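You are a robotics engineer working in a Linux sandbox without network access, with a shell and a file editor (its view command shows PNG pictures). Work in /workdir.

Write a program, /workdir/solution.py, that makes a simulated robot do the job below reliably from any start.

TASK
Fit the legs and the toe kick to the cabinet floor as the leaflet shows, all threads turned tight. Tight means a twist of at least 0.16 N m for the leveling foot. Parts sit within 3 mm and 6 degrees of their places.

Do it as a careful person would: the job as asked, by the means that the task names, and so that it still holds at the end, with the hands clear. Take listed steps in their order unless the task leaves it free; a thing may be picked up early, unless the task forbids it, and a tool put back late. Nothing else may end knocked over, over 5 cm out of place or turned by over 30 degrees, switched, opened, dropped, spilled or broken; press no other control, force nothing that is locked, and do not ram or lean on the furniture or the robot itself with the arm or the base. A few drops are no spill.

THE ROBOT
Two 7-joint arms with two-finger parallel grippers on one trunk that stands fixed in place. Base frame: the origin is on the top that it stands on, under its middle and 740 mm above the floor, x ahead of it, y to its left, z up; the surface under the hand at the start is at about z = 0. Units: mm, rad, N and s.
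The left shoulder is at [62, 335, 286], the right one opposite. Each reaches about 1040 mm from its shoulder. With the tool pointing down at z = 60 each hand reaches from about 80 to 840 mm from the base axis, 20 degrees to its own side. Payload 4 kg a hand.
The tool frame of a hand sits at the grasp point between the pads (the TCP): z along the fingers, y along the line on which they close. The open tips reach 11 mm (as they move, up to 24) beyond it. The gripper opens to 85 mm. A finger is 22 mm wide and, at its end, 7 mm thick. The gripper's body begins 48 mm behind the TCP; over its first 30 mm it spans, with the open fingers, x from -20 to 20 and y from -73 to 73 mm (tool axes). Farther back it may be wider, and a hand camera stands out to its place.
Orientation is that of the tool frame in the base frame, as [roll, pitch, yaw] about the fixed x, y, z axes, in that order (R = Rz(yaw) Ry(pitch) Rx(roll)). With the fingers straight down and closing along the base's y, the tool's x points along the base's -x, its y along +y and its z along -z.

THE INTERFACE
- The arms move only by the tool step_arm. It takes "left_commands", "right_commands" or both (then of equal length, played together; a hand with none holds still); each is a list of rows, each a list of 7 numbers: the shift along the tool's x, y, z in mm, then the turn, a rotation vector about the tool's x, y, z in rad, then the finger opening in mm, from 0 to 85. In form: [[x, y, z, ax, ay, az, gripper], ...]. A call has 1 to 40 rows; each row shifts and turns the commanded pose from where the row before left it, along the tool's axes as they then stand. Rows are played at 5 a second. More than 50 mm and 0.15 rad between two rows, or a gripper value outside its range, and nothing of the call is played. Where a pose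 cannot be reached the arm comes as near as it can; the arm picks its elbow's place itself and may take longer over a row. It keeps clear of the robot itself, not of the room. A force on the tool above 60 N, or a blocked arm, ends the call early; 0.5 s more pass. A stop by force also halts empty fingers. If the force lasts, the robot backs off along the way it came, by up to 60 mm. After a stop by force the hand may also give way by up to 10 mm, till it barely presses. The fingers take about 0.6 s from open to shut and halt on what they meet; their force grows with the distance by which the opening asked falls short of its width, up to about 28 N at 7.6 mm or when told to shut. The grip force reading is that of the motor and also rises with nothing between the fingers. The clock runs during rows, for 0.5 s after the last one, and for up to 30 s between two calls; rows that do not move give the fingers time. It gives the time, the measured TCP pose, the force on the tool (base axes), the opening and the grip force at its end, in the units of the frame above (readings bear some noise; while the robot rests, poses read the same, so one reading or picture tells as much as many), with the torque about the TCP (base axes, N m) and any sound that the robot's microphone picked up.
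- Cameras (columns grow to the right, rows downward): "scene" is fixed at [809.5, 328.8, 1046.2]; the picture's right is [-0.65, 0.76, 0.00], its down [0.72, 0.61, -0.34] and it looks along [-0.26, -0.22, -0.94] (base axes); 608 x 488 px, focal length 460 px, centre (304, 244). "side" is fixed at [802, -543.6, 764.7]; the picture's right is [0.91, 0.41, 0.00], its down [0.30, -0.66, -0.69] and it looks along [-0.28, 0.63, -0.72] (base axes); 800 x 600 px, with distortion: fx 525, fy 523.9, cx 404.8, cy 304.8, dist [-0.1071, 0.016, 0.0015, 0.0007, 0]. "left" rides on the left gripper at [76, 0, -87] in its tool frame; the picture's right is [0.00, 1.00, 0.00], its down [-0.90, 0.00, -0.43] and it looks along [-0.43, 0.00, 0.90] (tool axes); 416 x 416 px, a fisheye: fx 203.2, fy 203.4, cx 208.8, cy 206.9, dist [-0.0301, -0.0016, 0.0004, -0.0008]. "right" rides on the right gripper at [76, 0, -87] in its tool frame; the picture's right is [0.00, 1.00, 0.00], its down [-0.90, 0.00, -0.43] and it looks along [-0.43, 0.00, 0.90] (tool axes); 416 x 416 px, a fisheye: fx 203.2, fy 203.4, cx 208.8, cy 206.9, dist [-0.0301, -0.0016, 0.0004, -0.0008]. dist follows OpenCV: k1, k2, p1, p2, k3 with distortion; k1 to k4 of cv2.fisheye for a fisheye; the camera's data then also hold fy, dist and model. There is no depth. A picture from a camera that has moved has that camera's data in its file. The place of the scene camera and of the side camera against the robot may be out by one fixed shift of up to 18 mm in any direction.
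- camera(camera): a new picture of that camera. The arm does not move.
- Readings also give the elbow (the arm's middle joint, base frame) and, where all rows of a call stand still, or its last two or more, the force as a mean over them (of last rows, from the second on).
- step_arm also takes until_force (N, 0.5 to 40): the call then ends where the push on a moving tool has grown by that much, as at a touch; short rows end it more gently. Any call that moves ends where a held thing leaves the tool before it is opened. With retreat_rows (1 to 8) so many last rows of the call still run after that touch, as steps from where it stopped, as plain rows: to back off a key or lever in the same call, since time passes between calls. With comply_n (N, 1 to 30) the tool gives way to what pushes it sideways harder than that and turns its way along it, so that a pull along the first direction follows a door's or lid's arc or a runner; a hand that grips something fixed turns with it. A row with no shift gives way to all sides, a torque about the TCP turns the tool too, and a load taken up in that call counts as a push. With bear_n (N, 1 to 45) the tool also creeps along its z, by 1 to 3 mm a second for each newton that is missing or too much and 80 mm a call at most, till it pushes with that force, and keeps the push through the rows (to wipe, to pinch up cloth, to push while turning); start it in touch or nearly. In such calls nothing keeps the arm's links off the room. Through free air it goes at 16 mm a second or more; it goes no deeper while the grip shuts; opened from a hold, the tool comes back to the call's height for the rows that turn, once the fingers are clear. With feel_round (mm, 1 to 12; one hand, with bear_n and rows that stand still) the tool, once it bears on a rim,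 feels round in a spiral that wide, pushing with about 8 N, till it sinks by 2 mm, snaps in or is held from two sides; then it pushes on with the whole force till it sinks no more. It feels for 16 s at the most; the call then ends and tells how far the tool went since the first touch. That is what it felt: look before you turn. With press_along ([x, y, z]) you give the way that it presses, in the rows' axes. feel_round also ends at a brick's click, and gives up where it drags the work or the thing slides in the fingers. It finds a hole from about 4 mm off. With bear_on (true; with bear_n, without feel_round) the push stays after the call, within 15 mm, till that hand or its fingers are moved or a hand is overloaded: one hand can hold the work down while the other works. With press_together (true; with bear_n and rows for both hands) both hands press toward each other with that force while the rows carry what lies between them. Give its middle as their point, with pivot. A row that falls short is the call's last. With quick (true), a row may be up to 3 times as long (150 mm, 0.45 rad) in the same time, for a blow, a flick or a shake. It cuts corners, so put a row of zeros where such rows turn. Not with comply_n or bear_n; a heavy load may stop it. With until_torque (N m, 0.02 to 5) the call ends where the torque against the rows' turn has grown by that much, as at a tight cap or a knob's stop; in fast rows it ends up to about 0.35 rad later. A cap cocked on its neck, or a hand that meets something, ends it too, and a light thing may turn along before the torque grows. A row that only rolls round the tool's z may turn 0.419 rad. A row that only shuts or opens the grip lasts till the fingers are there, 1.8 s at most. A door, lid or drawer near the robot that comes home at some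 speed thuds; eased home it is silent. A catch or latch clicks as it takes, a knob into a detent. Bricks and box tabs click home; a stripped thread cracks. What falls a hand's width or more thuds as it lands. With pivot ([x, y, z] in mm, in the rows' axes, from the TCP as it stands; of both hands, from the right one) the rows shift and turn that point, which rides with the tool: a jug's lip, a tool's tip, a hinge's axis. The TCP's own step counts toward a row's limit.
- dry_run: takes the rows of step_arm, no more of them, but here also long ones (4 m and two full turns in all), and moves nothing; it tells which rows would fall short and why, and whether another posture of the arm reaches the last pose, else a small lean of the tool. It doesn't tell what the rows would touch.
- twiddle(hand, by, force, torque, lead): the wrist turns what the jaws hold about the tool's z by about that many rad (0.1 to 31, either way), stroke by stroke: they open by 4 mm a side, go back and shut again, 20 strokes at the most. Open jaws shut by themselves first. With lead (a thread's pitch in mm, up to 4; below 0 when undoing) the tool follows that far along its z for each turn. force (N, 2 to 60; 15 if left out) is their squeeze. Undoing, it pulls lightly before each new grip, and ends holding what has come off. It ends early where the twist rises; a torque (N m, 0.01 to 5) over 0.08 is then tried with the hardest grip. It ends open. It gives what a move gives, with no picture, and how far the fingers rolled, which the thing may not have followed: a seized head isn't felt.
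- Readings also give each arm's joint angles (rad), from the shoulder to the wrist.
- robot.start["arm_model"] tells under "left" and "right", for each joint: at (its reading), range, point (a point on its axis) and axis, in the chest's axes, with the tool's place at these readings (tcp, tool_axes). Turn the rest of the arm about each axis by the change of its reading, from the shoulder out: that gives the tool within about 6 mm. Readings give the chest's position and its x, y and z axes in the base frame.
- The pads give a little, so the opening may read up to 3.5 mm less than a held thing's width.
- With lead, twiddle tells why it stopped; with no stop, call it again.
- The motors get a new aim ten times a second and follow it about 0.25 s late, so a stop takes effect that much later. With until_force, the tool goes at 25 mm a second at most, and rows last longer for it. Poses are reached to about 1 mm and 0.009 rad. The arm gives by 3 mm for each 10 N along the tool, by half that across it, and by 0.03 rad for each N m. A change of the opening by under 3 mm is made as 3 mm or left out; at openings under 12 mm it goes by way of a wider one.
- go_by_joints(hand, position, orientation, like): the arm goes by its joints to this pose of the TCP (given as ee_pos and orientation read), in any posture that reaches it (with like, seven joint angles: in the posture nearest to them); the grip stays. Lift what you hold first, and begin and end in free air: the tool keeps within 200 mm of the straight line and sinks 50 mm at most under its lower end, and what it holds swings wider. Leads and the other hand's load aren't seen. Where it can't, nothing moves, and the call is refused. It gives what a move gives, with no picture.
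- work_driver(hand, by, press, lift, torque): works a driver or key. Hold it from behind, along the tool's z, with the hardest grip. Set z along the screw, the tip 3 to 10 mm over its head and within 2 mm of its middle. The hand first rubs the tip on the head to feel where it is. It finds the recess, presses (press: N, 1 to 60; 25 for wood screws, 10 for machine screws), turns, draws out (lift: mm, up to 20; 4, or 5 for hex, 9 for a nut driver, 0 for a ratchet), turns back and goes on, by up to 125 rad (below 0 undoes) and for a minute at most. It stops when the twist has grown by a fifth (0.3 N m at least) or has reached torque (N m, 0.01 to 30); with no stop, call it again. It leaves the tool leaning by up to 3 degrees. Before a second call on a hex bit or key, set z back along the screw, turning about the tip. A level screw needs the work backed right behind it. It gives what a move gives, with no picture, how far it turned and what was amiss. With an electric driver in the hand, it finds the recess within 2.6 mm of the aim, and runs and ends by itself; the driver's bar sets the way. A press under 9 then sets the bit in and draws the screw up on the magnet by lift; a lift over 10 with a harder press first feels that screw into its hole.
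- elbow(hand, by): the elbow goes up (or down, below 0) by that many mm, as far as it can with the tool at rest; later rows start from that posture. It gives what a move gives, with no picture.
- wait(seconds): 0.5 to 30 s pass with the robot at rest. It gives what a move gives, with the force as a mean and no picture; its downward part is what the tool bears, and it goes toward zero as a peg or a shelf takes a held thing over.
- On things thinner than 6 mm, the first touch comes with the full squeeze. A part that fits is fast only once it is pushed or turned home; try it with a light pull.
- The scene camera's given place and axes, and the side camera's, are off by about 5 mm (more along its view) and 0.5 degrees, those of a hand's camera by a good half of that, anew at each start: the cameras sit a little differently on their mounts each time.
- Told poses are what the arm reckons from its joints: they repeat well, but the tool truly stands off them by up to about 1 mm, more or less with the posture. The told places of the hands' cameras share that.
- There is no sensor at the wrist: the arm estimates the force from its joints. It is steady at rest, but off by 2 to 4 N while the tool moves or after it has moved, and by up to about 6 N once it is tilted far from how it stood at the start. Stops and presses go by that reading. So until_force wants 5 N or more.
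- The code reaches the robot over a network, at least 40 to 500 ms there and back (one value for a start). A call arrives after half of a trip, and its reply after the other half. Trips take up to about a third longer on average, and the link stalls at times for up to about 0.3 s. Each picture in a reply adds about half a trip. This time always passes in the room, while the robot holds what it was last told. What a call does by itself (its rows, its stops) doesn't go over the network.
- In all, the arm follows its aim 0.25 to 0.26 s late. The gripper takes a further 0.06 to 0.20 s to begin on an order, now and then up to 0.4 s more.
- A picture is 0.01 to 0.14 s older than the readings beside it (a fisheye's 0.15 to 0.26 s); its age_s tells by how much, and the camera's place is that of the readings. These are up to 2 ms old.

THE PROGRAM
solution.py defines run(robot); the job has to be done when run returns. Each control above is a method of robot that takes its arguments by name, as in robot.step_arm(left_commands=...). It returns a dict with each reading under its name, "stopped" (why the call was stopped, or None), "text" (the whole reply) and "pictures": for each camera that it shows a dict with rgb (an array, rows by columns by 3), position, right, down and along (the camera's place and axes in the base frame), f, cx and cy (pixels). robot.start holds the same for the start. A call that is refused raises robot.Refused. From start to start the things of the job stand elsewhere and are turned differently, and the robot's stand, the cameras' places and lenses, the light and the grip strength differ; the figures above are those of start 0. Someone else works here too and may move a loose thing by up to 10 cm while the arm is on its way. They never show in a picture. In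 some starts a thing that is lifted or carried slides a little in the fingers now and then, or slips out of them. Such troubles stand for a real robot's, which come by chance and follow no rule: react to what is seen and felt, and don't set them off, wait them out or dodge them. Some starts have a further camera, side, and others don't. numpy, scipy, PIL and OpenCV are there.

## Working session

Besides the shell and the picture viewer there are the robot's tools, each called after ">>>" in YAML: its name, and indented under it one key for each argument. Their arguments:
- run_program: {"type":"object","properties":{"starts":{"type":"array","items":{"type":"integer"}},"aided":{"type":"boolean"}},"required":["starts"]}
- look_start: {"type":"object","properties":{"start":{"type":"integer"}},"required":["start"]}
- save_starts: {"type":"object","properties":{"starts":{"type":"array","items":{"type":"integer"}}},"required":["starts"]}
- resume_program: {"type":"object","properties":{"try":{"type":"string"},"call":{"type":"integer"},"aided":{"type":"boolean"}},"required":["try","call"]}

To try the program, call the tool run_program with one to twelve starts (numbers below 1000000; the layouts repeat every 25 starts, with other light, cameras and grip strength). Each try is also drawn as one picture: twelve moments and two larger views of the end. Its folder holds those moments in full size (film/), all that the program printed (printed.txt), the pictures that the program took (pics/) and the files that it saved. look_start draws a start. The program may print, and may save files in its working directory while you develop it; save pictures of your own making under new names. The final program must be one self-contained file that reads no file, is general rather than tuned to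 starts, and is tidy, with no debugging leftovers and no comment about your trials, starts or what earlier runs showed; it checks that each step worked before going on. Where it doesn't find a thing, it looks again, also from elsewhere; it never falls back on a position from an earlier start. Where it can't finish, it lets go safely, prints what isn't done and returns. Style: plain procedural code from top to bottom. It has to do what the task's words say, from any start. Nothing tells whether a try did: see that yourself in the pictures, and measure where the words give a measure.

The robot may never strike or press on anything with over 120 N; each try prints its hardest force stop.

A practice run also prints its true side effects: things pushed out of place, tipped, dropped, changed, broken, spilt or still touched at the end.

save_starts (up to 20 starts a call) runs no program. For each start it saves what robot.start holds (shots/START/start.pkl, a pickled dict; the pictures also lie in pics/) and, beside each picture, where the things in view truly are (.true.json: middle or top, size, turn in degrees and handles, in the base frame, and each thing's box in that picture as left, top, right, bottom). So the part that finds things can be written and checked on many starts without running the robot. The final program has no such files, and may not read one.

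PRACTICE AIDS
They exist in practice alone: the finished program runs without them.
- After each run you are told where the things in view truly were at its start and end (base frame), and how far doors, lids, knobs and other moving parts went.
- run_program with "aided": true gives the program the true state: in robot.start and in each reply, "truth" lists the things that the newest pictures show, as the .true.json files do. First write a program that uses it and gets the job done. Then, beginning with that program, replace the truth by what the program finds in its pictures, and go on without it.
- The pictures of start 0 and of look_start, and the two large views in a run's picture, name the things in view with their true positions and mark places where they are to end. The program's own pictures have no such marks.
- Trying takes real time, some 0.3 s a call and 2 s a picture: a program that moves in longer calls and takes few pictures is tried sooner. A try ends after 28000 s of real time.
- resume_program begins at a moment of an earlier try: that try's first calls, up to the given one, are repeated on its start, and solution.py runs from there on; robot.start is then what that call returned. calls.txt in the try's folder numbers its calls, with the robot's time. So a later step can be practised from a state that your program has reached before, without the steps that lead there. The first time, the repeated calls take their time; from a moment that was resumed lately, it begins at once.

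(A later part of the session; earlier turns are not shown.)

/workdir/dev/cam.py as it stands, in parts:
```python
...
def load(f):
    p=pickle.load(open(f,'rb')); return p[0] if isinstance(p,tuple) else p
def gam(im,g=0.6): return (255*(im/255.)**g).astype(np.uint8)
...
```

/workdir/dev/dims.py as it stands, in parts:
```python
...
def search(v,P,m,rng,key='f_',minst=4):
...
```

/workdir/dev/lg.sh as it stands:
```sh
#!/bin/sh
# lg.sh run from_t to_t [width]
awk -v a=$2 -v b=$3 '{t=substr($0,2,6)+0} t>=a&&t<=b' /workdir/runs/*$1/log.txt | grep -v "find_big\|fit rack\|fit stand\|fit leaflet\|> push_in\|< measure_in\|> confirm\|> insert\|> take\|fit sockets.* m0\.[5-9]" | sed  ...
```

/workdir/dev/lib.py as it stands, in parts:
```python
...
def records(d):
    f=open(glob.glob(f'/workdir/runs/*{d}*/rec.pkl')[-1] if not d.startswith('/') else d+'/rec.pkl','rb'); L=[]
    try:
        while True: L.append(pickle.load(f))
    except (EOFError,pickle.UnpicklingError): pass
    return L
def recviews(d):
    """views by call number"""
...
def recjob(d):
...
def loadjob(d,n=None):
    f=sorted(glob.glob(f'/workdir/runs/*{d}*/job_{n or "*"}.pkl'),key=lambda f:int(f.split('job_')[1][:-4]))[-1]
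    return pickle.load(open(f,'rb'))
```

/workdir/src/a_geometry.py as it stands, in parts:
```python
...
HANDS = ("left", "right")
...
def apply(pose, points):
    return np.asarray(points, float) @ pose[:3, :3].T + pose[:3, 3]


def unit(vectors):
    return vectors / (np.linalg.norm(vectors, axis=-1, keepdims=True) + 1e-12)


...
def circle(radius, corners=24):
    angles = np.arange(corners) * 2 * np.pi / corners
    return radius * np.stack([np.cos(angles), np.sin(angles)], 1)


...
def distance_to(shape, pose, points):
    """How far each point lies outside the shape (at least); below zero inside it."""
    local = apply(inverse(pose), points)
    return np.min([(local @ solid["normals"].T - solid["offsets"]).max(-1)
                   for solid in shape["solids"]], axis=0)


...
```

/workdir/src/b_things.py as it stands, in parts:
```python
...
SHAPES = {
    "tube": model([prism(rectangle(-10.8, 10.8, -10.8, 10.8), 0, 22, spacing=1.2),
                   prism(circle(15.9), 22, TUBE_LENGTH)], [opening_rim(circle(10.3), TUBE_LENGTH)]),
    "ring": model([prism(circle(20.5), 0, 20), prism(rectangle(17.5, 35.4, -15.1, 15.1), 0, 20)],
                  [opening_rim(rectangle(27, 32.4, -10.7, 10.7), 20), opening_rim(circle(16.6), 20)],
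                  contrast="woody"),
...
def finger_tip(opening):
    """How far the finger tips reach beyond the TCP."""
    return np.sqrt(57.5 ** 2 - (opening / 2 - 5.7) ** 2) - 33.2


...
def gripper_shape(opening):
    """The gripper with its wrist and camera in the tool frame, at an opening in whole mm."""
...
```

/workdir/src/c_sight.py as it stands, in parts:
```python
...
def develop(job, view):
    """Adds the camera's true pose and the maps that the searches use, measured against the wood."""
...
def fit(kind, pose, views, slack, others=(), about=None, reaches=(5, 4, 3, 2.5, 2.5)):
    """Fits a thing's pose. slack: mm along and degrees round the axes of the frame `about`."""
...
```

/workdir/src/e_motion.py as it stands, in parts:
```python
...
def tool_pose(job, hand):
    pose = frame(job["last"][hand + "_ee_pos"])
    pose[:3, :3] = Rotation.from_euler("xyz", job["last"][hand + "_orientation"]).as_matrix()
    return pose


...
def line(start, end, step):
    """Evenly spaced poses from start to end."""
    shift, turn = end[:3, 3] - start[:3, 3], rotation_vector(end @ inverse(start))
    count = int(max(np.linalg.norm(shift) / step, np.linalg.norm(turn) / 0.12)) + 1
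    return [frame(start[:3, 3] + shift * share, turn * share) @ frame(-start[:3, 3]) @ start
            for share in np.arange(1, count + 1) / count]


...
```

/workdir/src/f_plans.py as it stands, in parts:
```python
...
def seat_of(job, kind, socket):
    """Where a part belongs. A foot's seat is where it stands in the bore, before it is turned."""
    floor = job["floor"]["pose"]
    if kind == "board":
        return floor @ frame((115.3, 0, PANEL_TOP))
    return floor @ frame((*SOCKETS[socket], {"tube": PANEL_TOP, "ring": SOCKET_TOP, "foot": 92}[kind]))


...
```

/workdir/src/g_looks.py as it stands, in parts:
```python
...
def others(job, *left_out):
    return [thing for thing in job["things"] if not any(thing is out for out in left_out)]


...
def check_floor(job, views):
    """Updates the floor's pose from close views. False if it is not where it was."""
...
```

View /workdir/v.png

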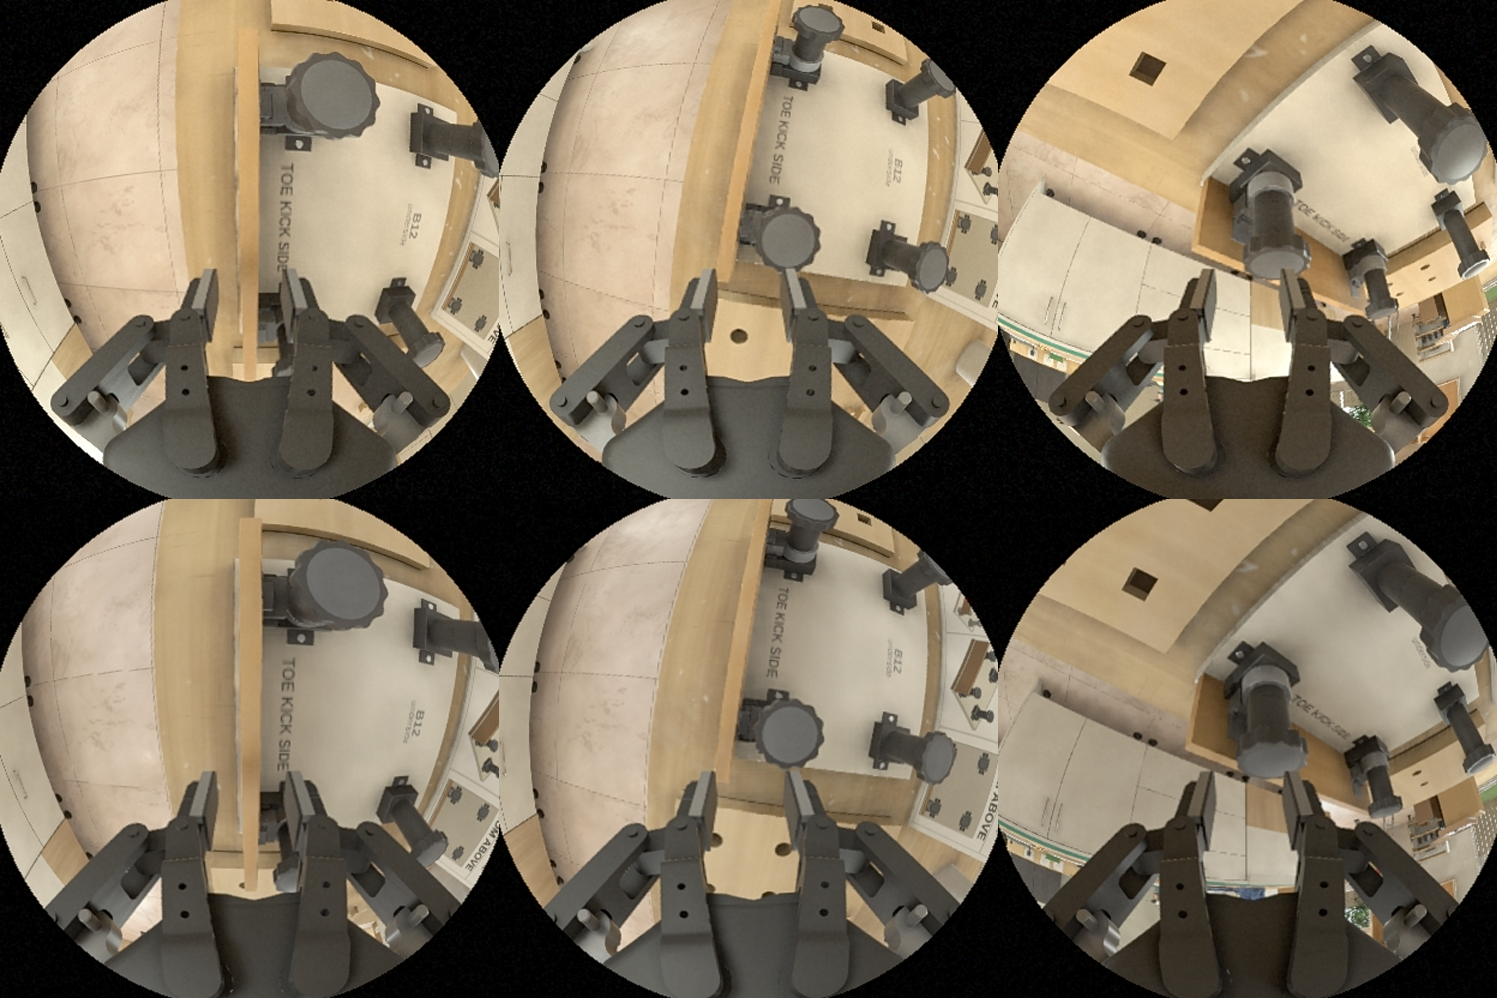

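```bash
cd /workdir/dev; cat > t19.py <<'E'
from lib import *
import re,os
for d in sorted(glob.glob('/workdir/runs/022_*')):
    log=open(d+'/log.txt').read(); m=re.search(r'#(\d+)\]\s+< hang_board => True',log)
    if not m: continue
    n0=int(m.group(1)); f=max([f for f in glob.glob(d+'/job_*.pkl') if int(f.split('job_')[1][:-4])<n0],key=lambda f:int(f.split('job_')[1][:-4]))
    job=pickle.load(open(f,'rb')); V=recviews(d); vs=[develop(job,V[n]) for n in sorted(V) if n>n0][:3]
    b=[t for t in job['things'] if t['kind']=='board'][0]; b['socket']=0; out=d[-7:]
    b['pose']=seat_of(job,'board',0)
    for k in range(2,len(vs)+1):
        check_floor(job,vs[:k])
        for slack in ((1.5,1.5,3,1.5,0.2,4),(1.5,1.5,1,0.5,0.2,2)):
            P,m=fit('board',seat_of(job,'board',0),vs[:k],slack,others(job,b),reaches=(7,5,3,2.5,2.5))
            T=np.array([(-13.7,105,35),(-13.7,-105,35)]); e=apply(inverse(seat_of(job,'board',0))@P,T)-T
            out+=' | %d m%.2f %s'%(k,m,str(e.round(1).ravel()))
    print(out)
E
python3 t19.py; cd ..; dev/lg.sh 022_start26 1330 1435 150 | grep -v identify | tail -42
```

```text
[1366.0 #492] refine foot 1 (437.7 33.3 142.9|y-134.0 t1.1) m0.93 d [-0.1 -0.7 -0.1] err[1.8 -3.3 0.9] dyaw 15.0 tt 1
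[1366.0 #492] fit sockets 1 (495.9 -43.6 0.0|y0.9 t0.0) m0.00 d [0. 0. 0.] err[0.9 -0.6 0. ] dyaw -0.1 tt 0
[1402.6 #507] < insert => False
[1402.6 #507] > set_down foot(437.7 33.3 142.9|y-134.0 t1.1) plan<right w48 o72 cost8.3 lean45> (338.6 248.6 8.1|y-80.9 t60.6)
[1415.4 #511] * right {'until_force': 7} p [303.2 245.1 40.7] F [-2. 2.8 0.1] w 47.6 dt2.7 row 10: TOUCH
[1415.4 #511] lower 3 7 => 10.28
[1418.2 #513] > inspect right foot(338.9 248.8 14.4|y-80.9 t60.7)
[1431.9 #519] refine foot 2 (338.6 250.1 10.7|y-60.1 t58.2) m0.38 d [-0.3 1.3 -3.7] err[1.9 -3.4 3.8] dyaw -14.1 tt 62
[1431.9 #519] > search_near right foot(338.9 248.8 14.4|y-80.9 t60.7) [view view]
```

```bash
cd /workdir/dev; sed -i 's/< hang_board => True/< hang_board +=> True/' t19.py; python3 t19.py; cd ..; dev/lg.sh 022_start26 1150 1370 150 | grep -v identify | tail -24; cd dev; python3 - <<'E'
from lib import *
job,V=recjob('022_start26')
ns=[n for n in V if 470<n<=492]; print(ns)
cv2.imwrite('/workdir/v.png',np.hstack([cv2.resize(gam(V[n]['rgb'][...,::-1],0.7),None,fx=1.2,fy=1.2) for n in (ns[0],ns[1],492)]))
print(V[492]['tool'])
E
```

```text
start25 | 2 m0.60 [ 0.5  0.6 -2.9  1.4  0.7 -1.8] | 2 m0.59 [ 0.4  0.2 -1.9  1.4  0.2 -0.8]
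start28 | 2 m0.54 [ 1.  -0.  -2.1 -0.2  0.  -1.3] | 2 m0.52 [ 1.2 -0.2 -1.4 -0.2 -0.2 -1.1]
start33 | 2 m0.51 [ 0.5 -0.1  4.7  0.7  0.  -2.3] | 2 m0.47 [ 0.8  0.7 -0.5  0.6  0.7 -1. ] | 3 m0.52 [ 1.   0.6 -0.5  0.7  0.6 -1. ] | 3 m0.52 [ 1.   0.6 -0.6  0.7  0.6 -0.9]
start34 | 2 m0.52 [ 0.3 -0.6  3.6  1.5 -0.5 -2.4] | 2 m0.51 [ 0.5  0.6  0.7  1.4  0.6 -0.8] | 3 m0.54 [ 0.5  0.4  0.1  1.4  0.4 -0.4] | 3 m0.57 [ 0.5  0.4  0.6  1.2  0.4 -0.3]
start36 | 2 m0.58 [ 0.9  1.1 -1.6  1.1  1.1 -2.5] | 2 m0.57 [ 0.7  1.6 -1.1  1.1  1.6 -1.3] | 3 m0.63 [ 1.   1.5 -1.9  1.2  1.5 -0.6] | 3 m0.61 [ 1.   1.6 -0.9  1.2  1.6 -0.5]
start43 | 2 m0.65 [ 1.5  0.5 -0.6  0.7  0.5 -3.1] | 2 m0.59 [ 1.5  0.8 -0.9  0.8  0.8 -1.6] | 3 m0.64 [ 1.5  1.3 -1.5  0.7  1.3 -2. ] | 3 m0.56 [ 1.6  1.2 -1.1  0.8  1.2 -1.3]
start44 | 2 m0.78 [ 0.9  0.5 -2.3  1.4  0.5 -1.8] | 2 m0.79 [ 0.9  0.3 -1.7  1.4  0.3 -1.4]
start45 | 2 m0.57 [ 1.7  0.1 -3.4  0.4  0.1 -1.6] | 2 m0.59 [ 1.7 -0.3 -2.2  0.4 -0.3 -1.6] | 3 m0.49 [ 1.7  0.3 -0.7  0.2  0.3 -0.7] | 3 m0.50 [ 1.7  0.4 -0.5  0.2  0.4 -0.6]
start52 | 2 m0.76 [ 0.8  0.6 -2.4  0.5  0.6 -2.1] | 2 m0.81 [ 0.8  0.7 -2.1  0.4  0.7 -1.5]
[1188.1 #428] < choose foot 2 => [foot(337.9 250.2 9.0|y-80.8 t62.0) plan<left w48 o72 cost6.0 lean75> False]
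[1218.0 #432] fit foot 1 (338.0 250.4 9.0|y-80.4 t61.9) m0.69 d [0.1 0.2 0. ] err[-0.4 1.6 0.9] dyaw -3.4 tt 62
[1221.6 #434] * left {'until_force': 12} p [314.4 243.4 53. ] F [-2.2 0. 2.4] w 72.2 dt2.1 row 8: TOUCH
[1223.0 #435] < take => False
[1223.0 #435] > inspect left foot(337.9 250.2 9.0|y-80.8 t62.0)
[1235.5 #441] refine foot 2 (337.6 250.4 8.3|y-80.9 t61.4) m0.71 d [-0.3 0.2 -0.7] err[-0.8 1.6 0.4] dyaw -3.9 tt 62
[1235.5 #441] > fit_part foot 2
[1235.5 #441] < choose foot 2 => [foot(337.6 250.4 8.3|y-80.9 t61.4) plan<left w48 o72 cost6.2 lean75> False]
[1265.8 #445] fit foot 1 (337.9 250.3 8.4|y-80.6 t61.3) m0.71 d [0.3 -0.1 0. ] err[-0.5 1.5 0.5] dyaw -3.6 tt 62
[1269.4 #447] * left {'until_force': 12} p [315.3 242.1 53.7] F [-0.5 -0.5 2.9] w 72.2 dt2.1 row 7: TOUCH
[1270.8 #448] < take => False
[1270.8 #448] > inspect left foot(337.6 250.4 8.3|y-80.9 t61.4)
[1283.2 #454] refine foot 2 (337.5 250.5 8.2|y-80.8 t61.1) m0.68 d [-0.2 0.1 -0.1] err[-0.9 1.8 0.3] dyaw -3.8 tt 62
[1283.2 #454] > fit_part foot 2
[1283.2 #454] < choose foot 2 => [foot(337.5 250.5 8.2|y-80.8 t61.1) plan<right w48 o72 cost9.2 lean45> True]
[1283.2 #454] > inspect right foot(337.5 250.5 8.2|y-80.8 t61.1)
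[1299.7 #463] refine foot 2 (338.6 248.6 8.1|y-80.9 t60.6) m0.75 d [1.2 -1.9 -0.1] err[0.4 0.1 0.4] dyaw -3.9 tt 62
[1299.7 #463] < choose foot 2 => [foot(338.6 248.6 8.1|y-80.9 t60.6) plan<right w48 o72 cost8.3 lean45> True]
[1306.5 #466] fit foot 1 (337.4 248.4 8.2|y-79.9 t60.6) m0.64 d [-1.3 -0.2 0. ] err[-0.8 -0.5 0.5] dyaw -2.9 tt 62
[1314.2 #470] < take => True
[1321.3 #474] refine foot 1 (437.5 32.2 142.2|y-134.5 t0.8) m0.90 d [1.2 -2.9 -0.5] err[1.7 -2.6 1.1] dyaw 14.5 tt 1
[1321.3 #474] fit sockets 1 (494.5 -38.1 0.0|y0.3 t0.0) m0.13 d [-0. 4. 0.] err[-0.5 4.9 0. ] dyaw -0.7 tt 0
[1366.0 #492] refine foot 1 (437.7 33.3 142.9|y-134.0 t1.1) m0.93 d [-0.1 -0.7 -0.1] err[1.8 -3.3 0.9] dyaw 15.0 tt 1
[1366.0 #492] fit sockets 1 (495.9 -43.6 0.0|y0.9 t0.0) m0.00 d [0. 0. 0.] err[0.9 -0.6 0. ] dyaw -0.1 tt 0
[474, 477, 479, 481, 483, 485, 487, 489, 492]
[[ -0.37   0.85  -0.37 440.9 ]
 [  0.6    0.53   0.61  29.6 ]
 [  0.71   0.    -0.7  187.1 ]
 [  0.     0.     0.     1.  ]]
```

View /workdir/v.png

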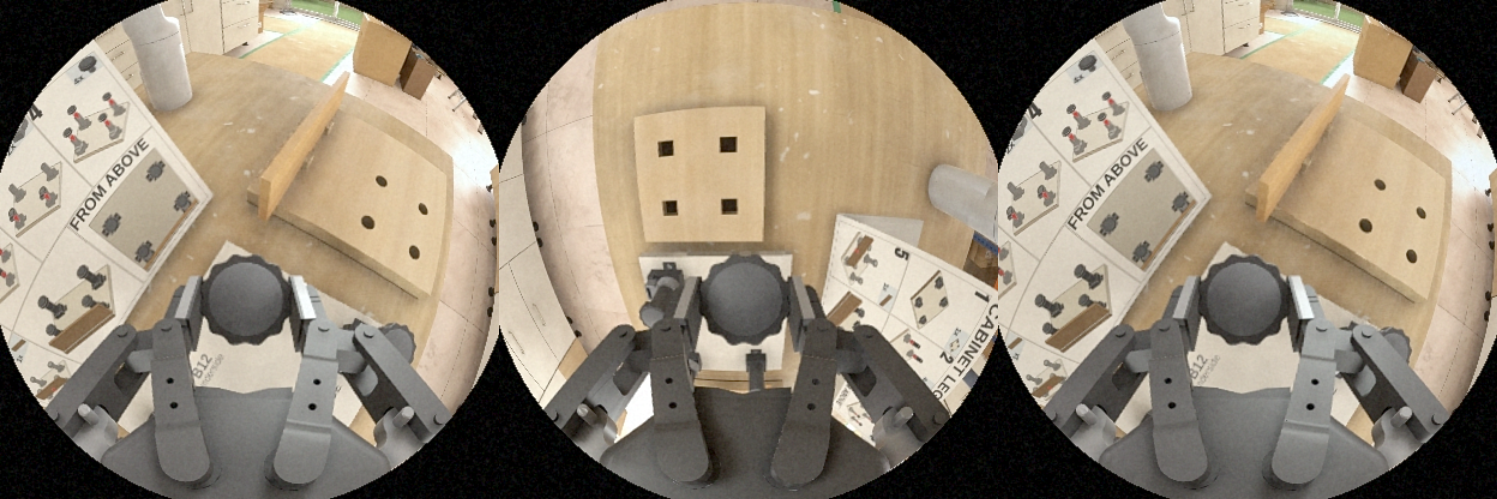

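```bash
cd /workdir/dev; cat > t20.py <<'E'
from lib import *
L=records('022_start26'); job=loadjob('022_start26',441)
for n in (433,434,446,447):
    job['last']=L[n][2]; T=tool_pose(job,'left'); pts=apply(T,gripper_shape(72)['points']); print(n,T[:3].round(2).tolist(),job['last']['left_force'],job['last']['left_ft_torque'],job['last']['left_elbow'],job['last']['left_joint angles'])
    for t in job['things']:
        d=distance_to(SHAPES[t['kind']],t['pose'],pts)
        if d.min()<25: print('   ',t['kind'],d.min().round(1),gripper_shape(72)['points'][d.argmin()],pts[d.argmin()])
print(L[434][2]['text'][:900])
job,V=recjob('022_start26')
cv2.imwrite('/workdir/v.png',np.hstack([cv2.resize(gam(V[n]['rgb'][...,::-1],0.7),None,fx=1.5,fy=1.5) for n in (432,438)]))
E
python3 t20.py
```

```text
433 [[-0.97, -0.01, -0.23, 318.3], [-0.04, 0.99, 0.16, 239.1], [0.23, 0.16, -0.96, 70.9]] [-1.9, -0.9, -0.7] [0.1, -0.3, 0.01] [260.1, 252.0, 646.9] [0.398, 0.536, 0.002, 2.129, 0.079, 0.757, 2.656]
    rack 22.4 [-11.   -36.     6.67] [327.62 205.12  56.06]
    board 12.6 [-38.    0.  -68.5] [371.27 229.89 127.87]
    foot 21.0 [ 8.25 36.   15.67] [306.43 276.74  63.68]
434 [[-0.97, -0.0, -0.22, 314.4], [-0.04, 0.99, 0.16, 243.4], [0.22, 0.16, -0.96, 53.0]] [-2.2, 0.0, 2.4] [-0.15, -0.54, -0.22] [271.9, 247.0, 640.0] [0.398, 0.571, 0.002, 2.166, 0.096, 0.677, 2.641]
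    rack 22.2 [-11.   -36.   -11.33] [327.8  206.53  55.55]
    board 13.1 [-38.    0.  -90.5] [371.69 230.5  131.65]
    foot 12.7 [  8.25 -36.    15.67] [302.99 210.06  33.82]
446 [[-0.97, -0.0, -0.25, 319.2], [-0.05, 0.99, 0.16, 239.6], [0.25, 0.17, -0.95, 71.1]] [-0.9, 0.2, 0.4] [-0.09, -0.18, -0.02] [264.9, 251.9, 645.1] [0.387, 0.548, -0.01, 2.112, 0.086, 0.782, 2.649]
    rack 21.9 [-11.   -44.89   7.53] [328.1  197.1   53.57]
    board 10.7 [-38.    0.  -68.5] [373.09 230.07 127.14]
    foot 22.0 [  8.25 -36.    15.67] [307.4  206.33  52.04]
447 [[-0.97, -0.01, -0.23, 315.3], [-0.05, 0.99, 0.17, 242.1], [0.22, 0.17, -0.96, 53.7]] [-0.5, -0.5, 2.9] [0.06, -0.24, -0.07] [273.0, 247.0, 638.9] [0.394, 0.574, -0.007, 2.157, 0.105, 0.691, 2.623]
    rack 21.7 [-11.   -47.68  -8.76] [328.32 194.18  51.49]
    board 13.4 [-38.    0.  -79.5] [370.39 230.69 121.51]
    foot 13.2 [ 8.25 36.   15.67] [303.46 279.78  46.67]
time: 1221.6
left_ee_pos: [314.4, 243.4, 53.0]
left_orientation: [2.972, -0.222, -3.1]
left_force: [-2.2, 0.0, 2.4]
left_ft_torque: [-0.15, -0.54, -0.22]
left_grip_width: 72.2
left_finger_force: 0.0
left_joint angles: [0.398, 0.571, 0.002, 2.166, 0.096, 0.677, 2.641]
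left_elbow: [271.9, 247.0, 640.0]
right_ee_pos: [479.6, -419.7, 290.0]
right_orientation: [-3.14, -0.002, -0.005]
right_force: [0.8, 3.7, -0.8]
right_ft_torque: [-0.57, 0.18, -0.06]
right_grip_width: 85.0
right_finger_force: 0.2
right_joint angles: [-0.206, 0.305, 0.012, 1.546, -0.005, 1.288, 0.215]
right_elbow: [183.1, -360.9, 687.0]
left joints allow a turn about the tool's z of: [1.745, -6.283]
chest position: [-0.0, -0.0, 285.7]
chest axes: [[1.0, 0.0, 0.0], [0.0, 1.0, 0.0], [0.0, 0.0, 1.0]]
stopped in row 8 (left hand): the force on the tool changed by as much as was asked; the commanded pose now lies on the row's line,Traceback (most recent call last):
  File "/workdir/dev/t20.py", line 10, in <module>
    cv2.imwrite('/workdir/v.png',np.hstack([cv2.resize(gam(V[n]['rgb'][...,::-1],0.7),None,fx=1.5,fy=1.5) for n in (432,438)]))
                                                           ~^^^
KeyError: 438
```

View /workdir/v.png

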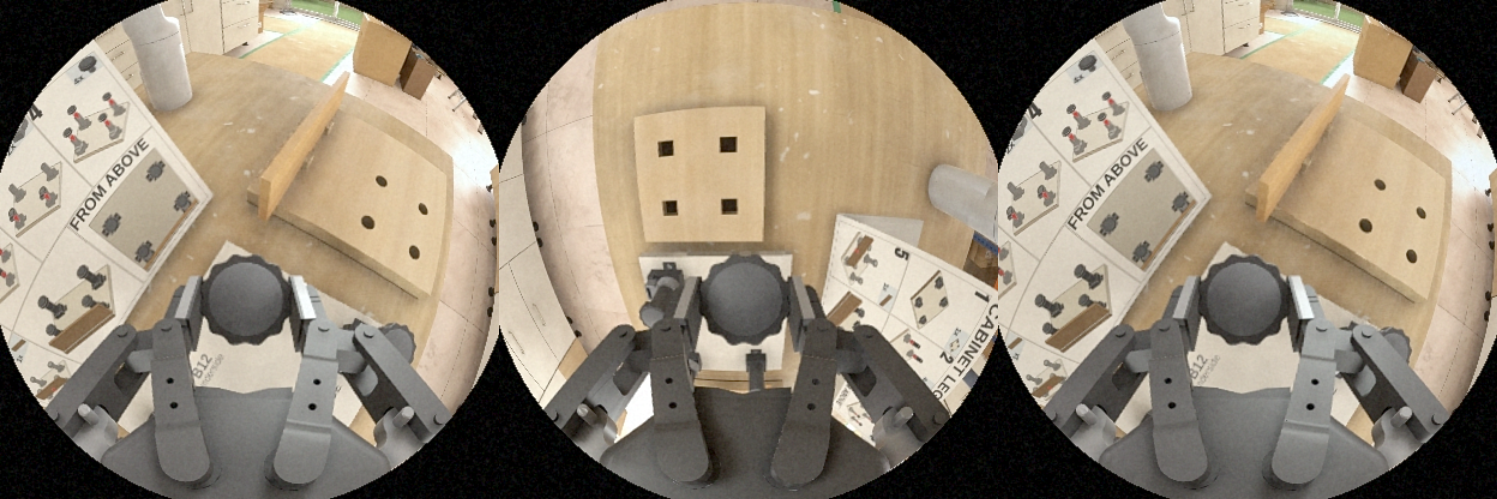

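```bash
cd /workdir/dev; cat > t21.py <<'E'
from lib import *
ims=[]
for s in range(25):
    st=pickle.load(open(f'/workdir/shots/{s}/start.pkl','rb'))
    for cam in ('side',):
        if cam not in st['pictures']: continue
        p=st['pictures'][cam]; R=np.array([p['right'],p['down'],p['along']]); K=np.array([[p['f'],0,p['cx']],[0,p.get('fy',p['f']),p['cy']],[0,0,1]],float)
        for h in HANDS:
            T=tool_pose({'last':st},h); d=unit(T[:3,3]-p['position']); dist=np.linalg.norm(T[:3,3]-p['position'])
            sc=abs(d@T[:3,0])
            pts=apply(T,gripper_shape(85)['points']); px=cv2.projectPoints((pts-p['position'])@R.T,np.zeros(3),np.zeros(3),K,np.array(p.get('dist',[0]*5),float))[0][:,0]
            c=cv2.projectPoints((apply(T,[(0,0,-110)])-p['position'])@R.T,np.zeros(3),np.zeros(3),K,np.array(p.get('dist',[0]*5),float))[0][0,0].astype(int)
            if min(c)<110 or c[0]>690 or c[1]>490: continue
            im=cv2.resize(gam(p['rgb'][c[1]-110:c[1]+110,c[0]-110:c[0]+110,::-1],0.7),None,fx=2.3,fy=2.3,interpolation=cv2.INTER_CUBIC); im0=im.copy()
            for a in (px-c+110.5)*2.3: cv2.circle(im,tuple(a.astype(int)),0,(0,255,0),-1)
            ims.append((sc+dist/1000,np.vstack([im0,im])))
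ims.sort(key=lambda x:x[0]); print([round(i[0],2) for i in ims[:3]])
cv2.imwrite('/workdir/v.png',np.hstack([i[1] for i in ims[:3]]))
E
python3 t21.py
```

```text
[np.float64(1.24), np.float64(1.28), np.float64(1.29)]
```

View /workdir/v.png

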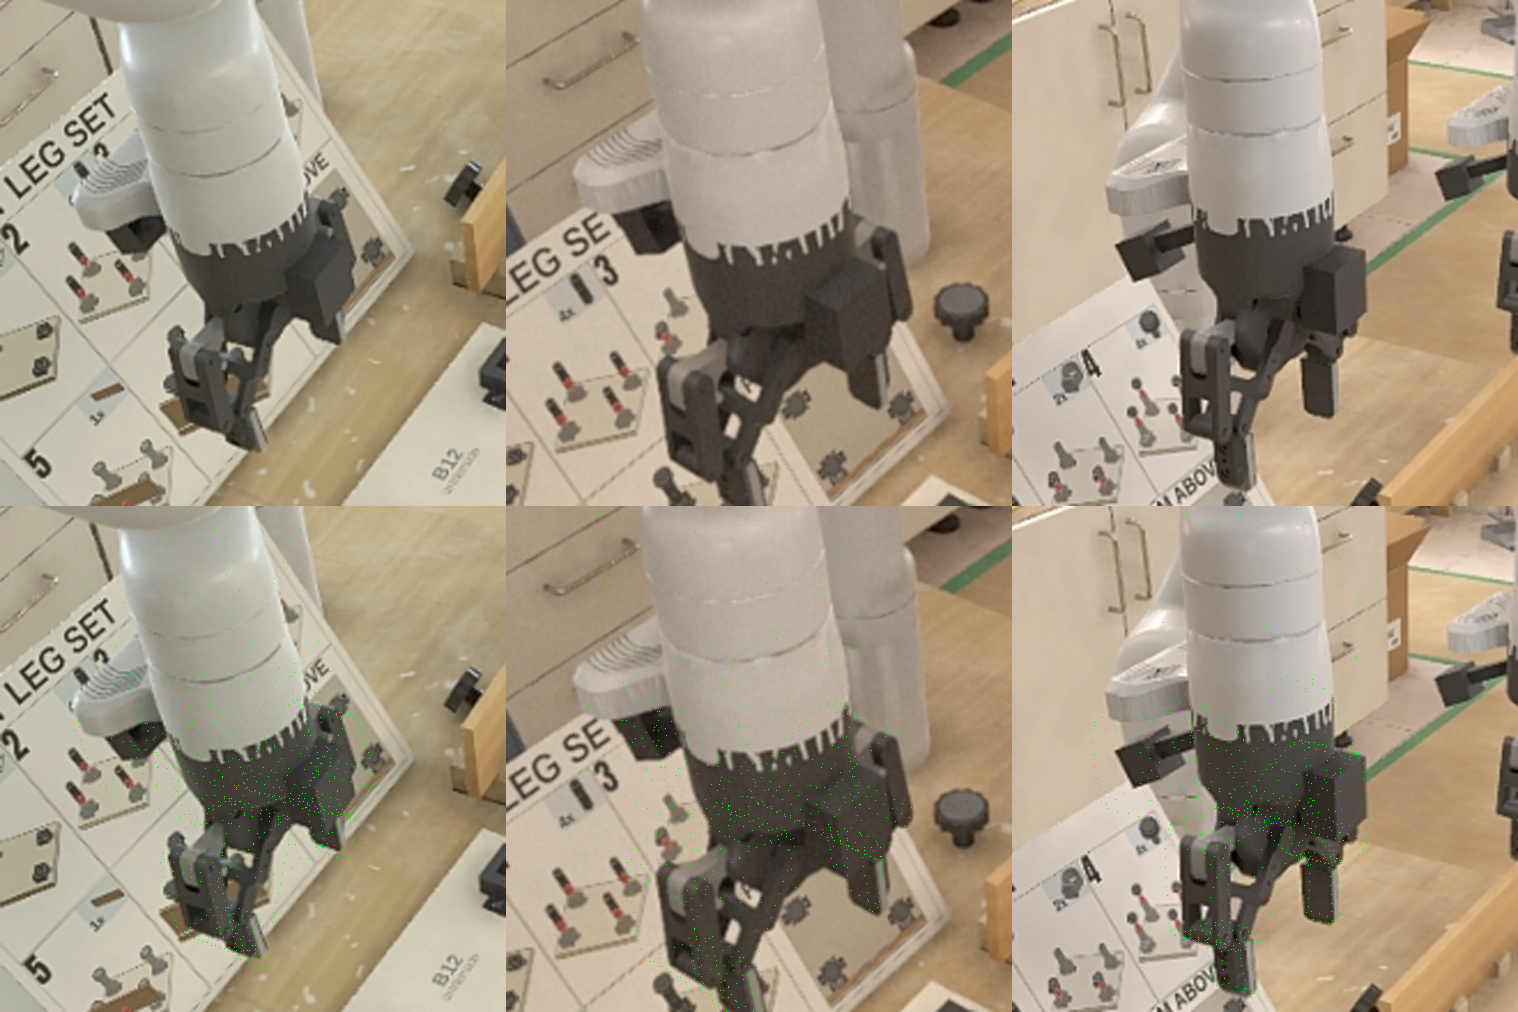

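```bash
cd /workdir/dev; cat > t22.py <<'E'
from lib import *
ims=[]
BOX=eval(sys.argv[1])
def proj(p,P):
    R=np.array([p['right'],p['down'],p['along']]); K=np.array([[p['f'],0,p['cx']],[0,p.get('fy',p['f']),p['cy']],[0,0,1]],float)
    return cv2.projectPoints((np.array(P,float)-p['position'])@R.T,np.zeros(3),np.zeros(3),K,np.array(p.get('dist',[0]*5),float))[0][:,0]
C=[]
for s in range(25):
    st=pickle.load(open(f'/workdir/shots/{s}/start.pkl','rb'))
    for cam in ('side','scene'):
        if cam not in st['pictures']: continue
        p=st['pictures'][cam]
        for h in HANDS:
            T=tool_pose({'last':st},h); d=unit(T[:3,3]-p['position']); dist=np.linalg.norm(T[:3,3]-p['position'])
            c=proj(p,apply(T,[(0,0,-95)]))[0].astype(int); H,W=p['rgb'].shape[:2]
            if min(c)<80 or c[0]>W-80 or c[1]>H-80: continue
            C.append((abs(d@T[:3,0]),abs(d@T[:3,1]),abs(d@T[:3,2]),dist,p,T,c))
pick=[min(C,key=lambda c:c[0]+c[2]+c[3]/1000),min(C,key=lambda c:c[0]+c[3]/3000),min(C,key=lambda c:c[1]+c[2]/2+c[3]/2000)]
for (a,b,cc,dist,p,T,c),sh in zip(pick,eval(sys.argv[2])):
    print(round(a,2),round(b,2),round(cc,2),round(dist),'mm/px',round(dist/p['f'],2))
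    S=4; im=cv2.resize(gam(p['rgb'][c[1]-80:c[1]+80,c[0]-65:c[0]+65,::-1],0.55),None,fx=S,fy=S,interpolation=cv2.INTER_CUBIC); im0=im.copy()
    tip=finger_tip(85)
    for col,(x0,x1,y0,y1,z0,z1) in [((0,255,0),(-11,11,42.5,50,tip-38,tip)),((0,255,0),(-11,11,-50,-42.5,tip-38,tip))]+[((0,0,255),b) for b in BOX]:
        P=np.array(list(itertools.product((x0,x1),(y0,y1),(z0,z1)))); px=((proj(p,apply(T,P))-c+(65.5,80.5))*S+sh).astype(int)
        for i in range(8):
            for k in (1,2,4):
                if not i&k: cv2.line(im,tuple(px[i]),tuple(px[i|k]),col,1)
    ims.append(np.vstack([im0,im]))
cv2.imwrite('/workdir/v.png',np.hstack(ims))
E
python3 t22.py "[(-62,-36,-16,16,-115,-72),(40,85,-46,46,-175,-145),(40,100,-24,24,-122,-72)]" "[(0,0),(0,0),(0,0)]"
```

```text
0.53 0.74 0.4 799 mm/px 1.45
0.06 0.15 0.99 828 mm/px 2.11
0.31 0.03 0.95 844 mm/px 1.97
```

View /workdir/v.png

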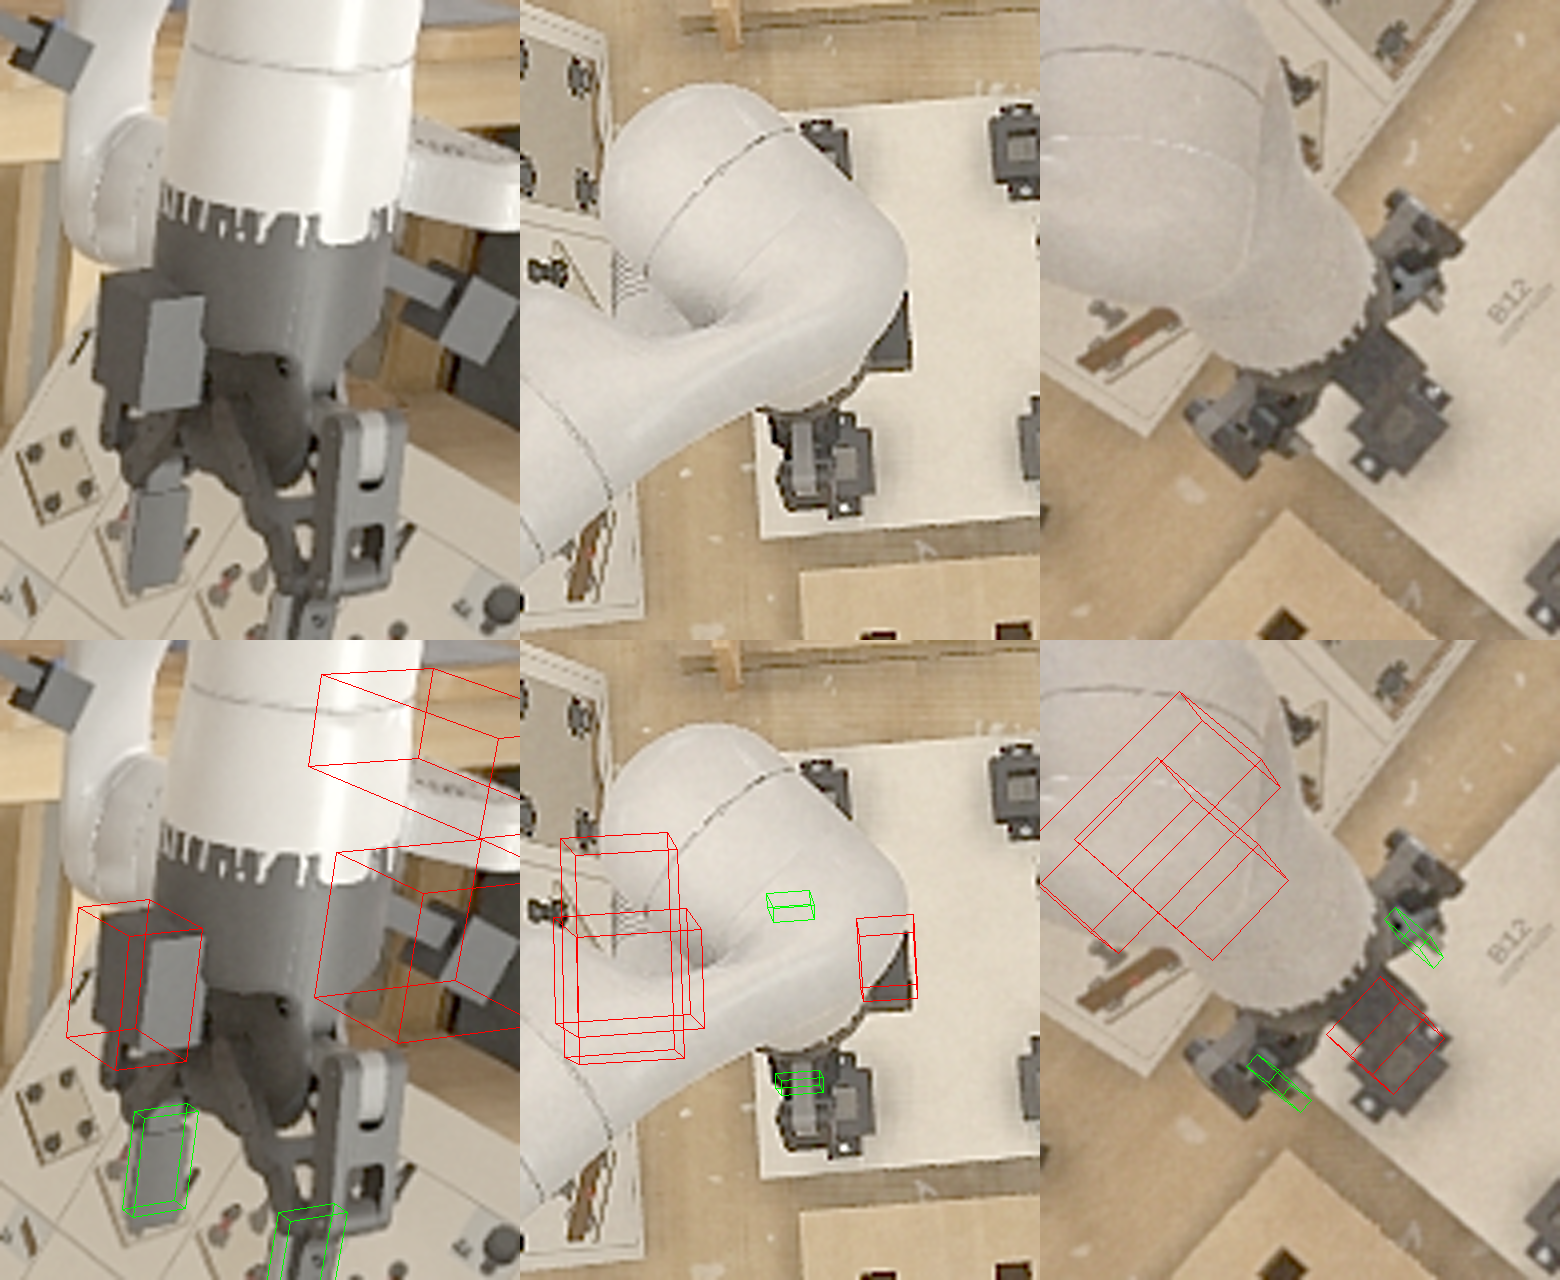

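```bash
cd /workdir; dev/lg.sh 022_start39 1100 1260 150 | tail -28;  dev/lg.sh 022_start39 1260 1720 150 | grep -v "identify.*None" | grep "choose\|foot" | head -24
```

```text
[1120.1 #394] refine foot 2 (336.0 248.6 23.9|y-98.4 t88.9) m0.69 d [0.4 0.4 0.4] err[0.1 1.4 0.3] dyaw -2.4 tt 90
[1120.1 #394] < choose foot 2 => [foot(336.0 248.6 23.9|y-98.4 t88.9) plan<left w48 o72 cost7.6 lean90> False]
[1150.9 #398] fit foot 1 (336.6 247.9 23.9|y-99.2 t88.8) m0.76 d [0.6 -0.7 0. ] err[0.7 1. 0.3] dyaw -3.2 tt 90
[1158.9 #402] < take => True
[1158.9 #402] > lay_down foot(336.6 247.4 104.9|y-99.4 t89.0) plan<left w48 o72 cost7.6 lean90>
[1166.7 #406] refine foot 1 (579.1 1.0 96.7|y6.9 t61.8) m0.16 d [-0.3 0.8 0.5] err[0.4 -5.6 4.6] dyaw -1.1 tt 59
[1166.7 #406] refine foot 1 (579.3 8.8 92.3|y-4.8 t72.8) m0.55 d [-0.1 8.6 -3.9] err[-0.6 0.8 -3.5] dyaw -12.8 tt 59
[1166.7 #406] refine foot 1 (577.6 1.7 92.4|y-2.3 t62.0) m0.11 d [-1.9 1.6 1.2] err[-0.6 -4.8 0.3] dyaw -10.3 tt 59
[1166.7 #406] refine foot 1 (579.7 1.1 86.5|y-3.5 t61.1) m0.01 d [0.2 0.9 0.3] err[0.7 -5.3 -5.4] dyaw -11.5 tt 59
[1166.7 #406] refine foot 1 (578.7 9.1 81.5|y-6.2 t67.0) m0.26 d [-0.7 8.9 -2.7] err[-1.5 1.8 -12.3] dyaw -14.2 tt 59
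[1166.7 #406] > set_down foot(579.3 8.8 92.3|y-4.8 t72.8) plan<left w48 o72 cost7.6 lean90> (580.3 -0.2 26.2|y-3.4 t61.0)
[1171.8 #409] * left {'until_force': 7} p [586.9 -26.8 92.1] F [1.2 2.9 3.3] w 47.5 dt1.5 row 4: TOUCH
[1171.8 #409] lower 3 7 => 33.27
[1174.7 #411] < lay_down => True
[1174.7 #411] > inspect left foot(581.0 0.5 55.5|y-3.5 t62.0)
[1186.2 #415] refine foot 2 (584.0 0.5 52.4|y-7.8 t61.6) m0.08 d [2.9 0. -3.1] err[-0.2 58.2 21.4] dyaw 0.2 tt 175
[1186.2 #415] > search_near left foot(581.0 0.5 55.5|y-3.5 t62.0) [view view]
[1206.7 #419] identify [582. -77. 55.] foot(582.6 -72.5 62.1|y-2.9 t175.7) m0.83 p0.97 err[0.6 1.9 0.1] dyaw 5.1 tt 175
[1206.7 #419] > fit_part foot 2
[1206.7 #419] < choose foot 2 => [foot(582.6 -72.5 62.1|y-2.9 t175.7) plan<right w19 o43 cost20.6 lean135> False]
[1206.7 #419] > inspect right foot(582.6 -72.5 62.1|y-2.9 t175.7)
[1252.3 #426] refine foot 2 (581.9 -75.1 60.2|y10.1 t175.0) m0.88 d [-0.6 -2.5 -1.8] err[0.2 -0.9 -1.7] dyaw -11.9 tt 175
[1252.3 #426] < choose foot 2 => [None None False]
[1252.3 #426] > survey 
[1358.5 #461] identify [577. -78. 57.] foot(582.9 -74.9 60.5|y-6.5 t175.9) m0.82 p0.97 err[0.9 -0.4 -1.4] dyaw 1.5 tt 175
[1358.5 #461] > fit_part foot 2
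[1358.5 #461] < choose foot 2 => [None None False]
[1473.5 #503] identify [578. -80. 56.] foot(582.6 -74.9 60.6|y9.7 t176.0) m0.82 p0.97 err[0.8 -0.3 -1.4] dyaw -12.3 tt 175
[1473.5 #503] > fit_part foot 2
[1473.5 #503] < choose foot 2 => [foot(582.6 -74.9 60.6|y9.7 t176.0) plan<right w19 o43 cost20.2 lean135> False]
[1473.5 #503] > inspect right foot(582.6 -74.9 60.6|y9.7 t176.0)
[1510.9 #508] refine foot 2 (582.1 -74.4 60.6|y0.3 t175.3) m0.83 d [-0.5 0.5 0. ] err[0.2 -0.1 -1.3] dyaw 8.3 tt 175
[1510.9 #508] < choose foot 2 => [foot(582.1 -74.4 60.6|y0.3 t175.3) plan<right w19 o43 cost20.6 lean135> False]
[1547.4 #512] fit foot 1 (582.1 -73.4 60.6|y1.3 t175.3) m0.70 d [0. 1. 0.] err[0.2 0.9 -1.3] dyaw 9.3 tt 175
[1556.0 #517] > lay_down foot(582.9 -74.6 140.5|y-6.4 t175.9) plan<right w19 o43 cost20.6 lean135>
[1562.5 #521] refine foot 1 (440.1 -19.8 129.0|y-104.4 t178.7) m0.90 d [-0.4 -0.4 -0.3] err[-0.7 0.7 -1. ] dyaw 5.6 tt 179
[1562.5 #521] > set_down foot(440.1 -19.8 129.0|y-104.4 t178.7) plan<right w19 o43 cost20.6 lean135> (440.1 -19.9 60.0|y0.0 t180.0)
[1571.3 #526] > inspect right foot(439.1 -19.7 60.3|y23.5 t179.8)
[1581.1 #532] refine foot 2 (440.1 -20.7 59.4|y-101.6 t179.7) m0.86 d [0.9 -1. -0.9] err[0. -0.8 -0.6] dyaw 6.4 tt 180
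[1581.1 #532] > fit_part foot 2
[1581.1 #532] < choose foot 2 => [foot(440.1 -20.7 59.4|y-101.6 t179.7) plan<right w19 o43 cost22.2 lean135> False]
[1620.2 #534] fit foot 1 (438.6 -20.7 59.5|y-115.4 t179.6) m0.91 d [-1.5 0. 0.2] err[-1.5 -0.8 -0.5] dyaw -7.4 tt 180
[1628.2 #538] > lay_down foot(438.2 -19.7 138.6|y-84.2 t179.5) plan<right w19 o43 cost22.2 lean135>
[1631.8 #540] refine foot 1 (509.3 -21.1 130.0|y-164.1 t178.7) m0.73 d [-0.9 -0.4 0.4] err[-1.2 0. -1. ] dyaw 3.9 tt 180
[1631.8 #540] refine foot 1 (509.0 -20.5 130.4|y145.3 t178.1) m0.77 d [-1.2 0.1 0.8] err[-1.4 0.3 -0.6] dyaw 13.3 tt 180
[1631.8 #540] refine foot 1 (510.1 -20.7 126.9|y146.5 t178.6) m0.50 d [-0.1 -0.1 2.3] err[-0.4 0.2 -4.1] dyaw 14.5 tt 180
[1631.8 #540] refine foot 1 (510.4 -20.6 120.7|y150.8 t179.3) m0.40 d [0.2 -0. 1.1] err[-0.3 0.3 -10.3] dyaw -11.2 tt 180
[1631.8 #540] refine foot 1 (508.4 -17.5 129.0|y61.3 t172.9) m0.60 d [-1.9 3.2 11.4] err[-1.4 1.3 -1.8] dyaw -10.7 tt 180
```

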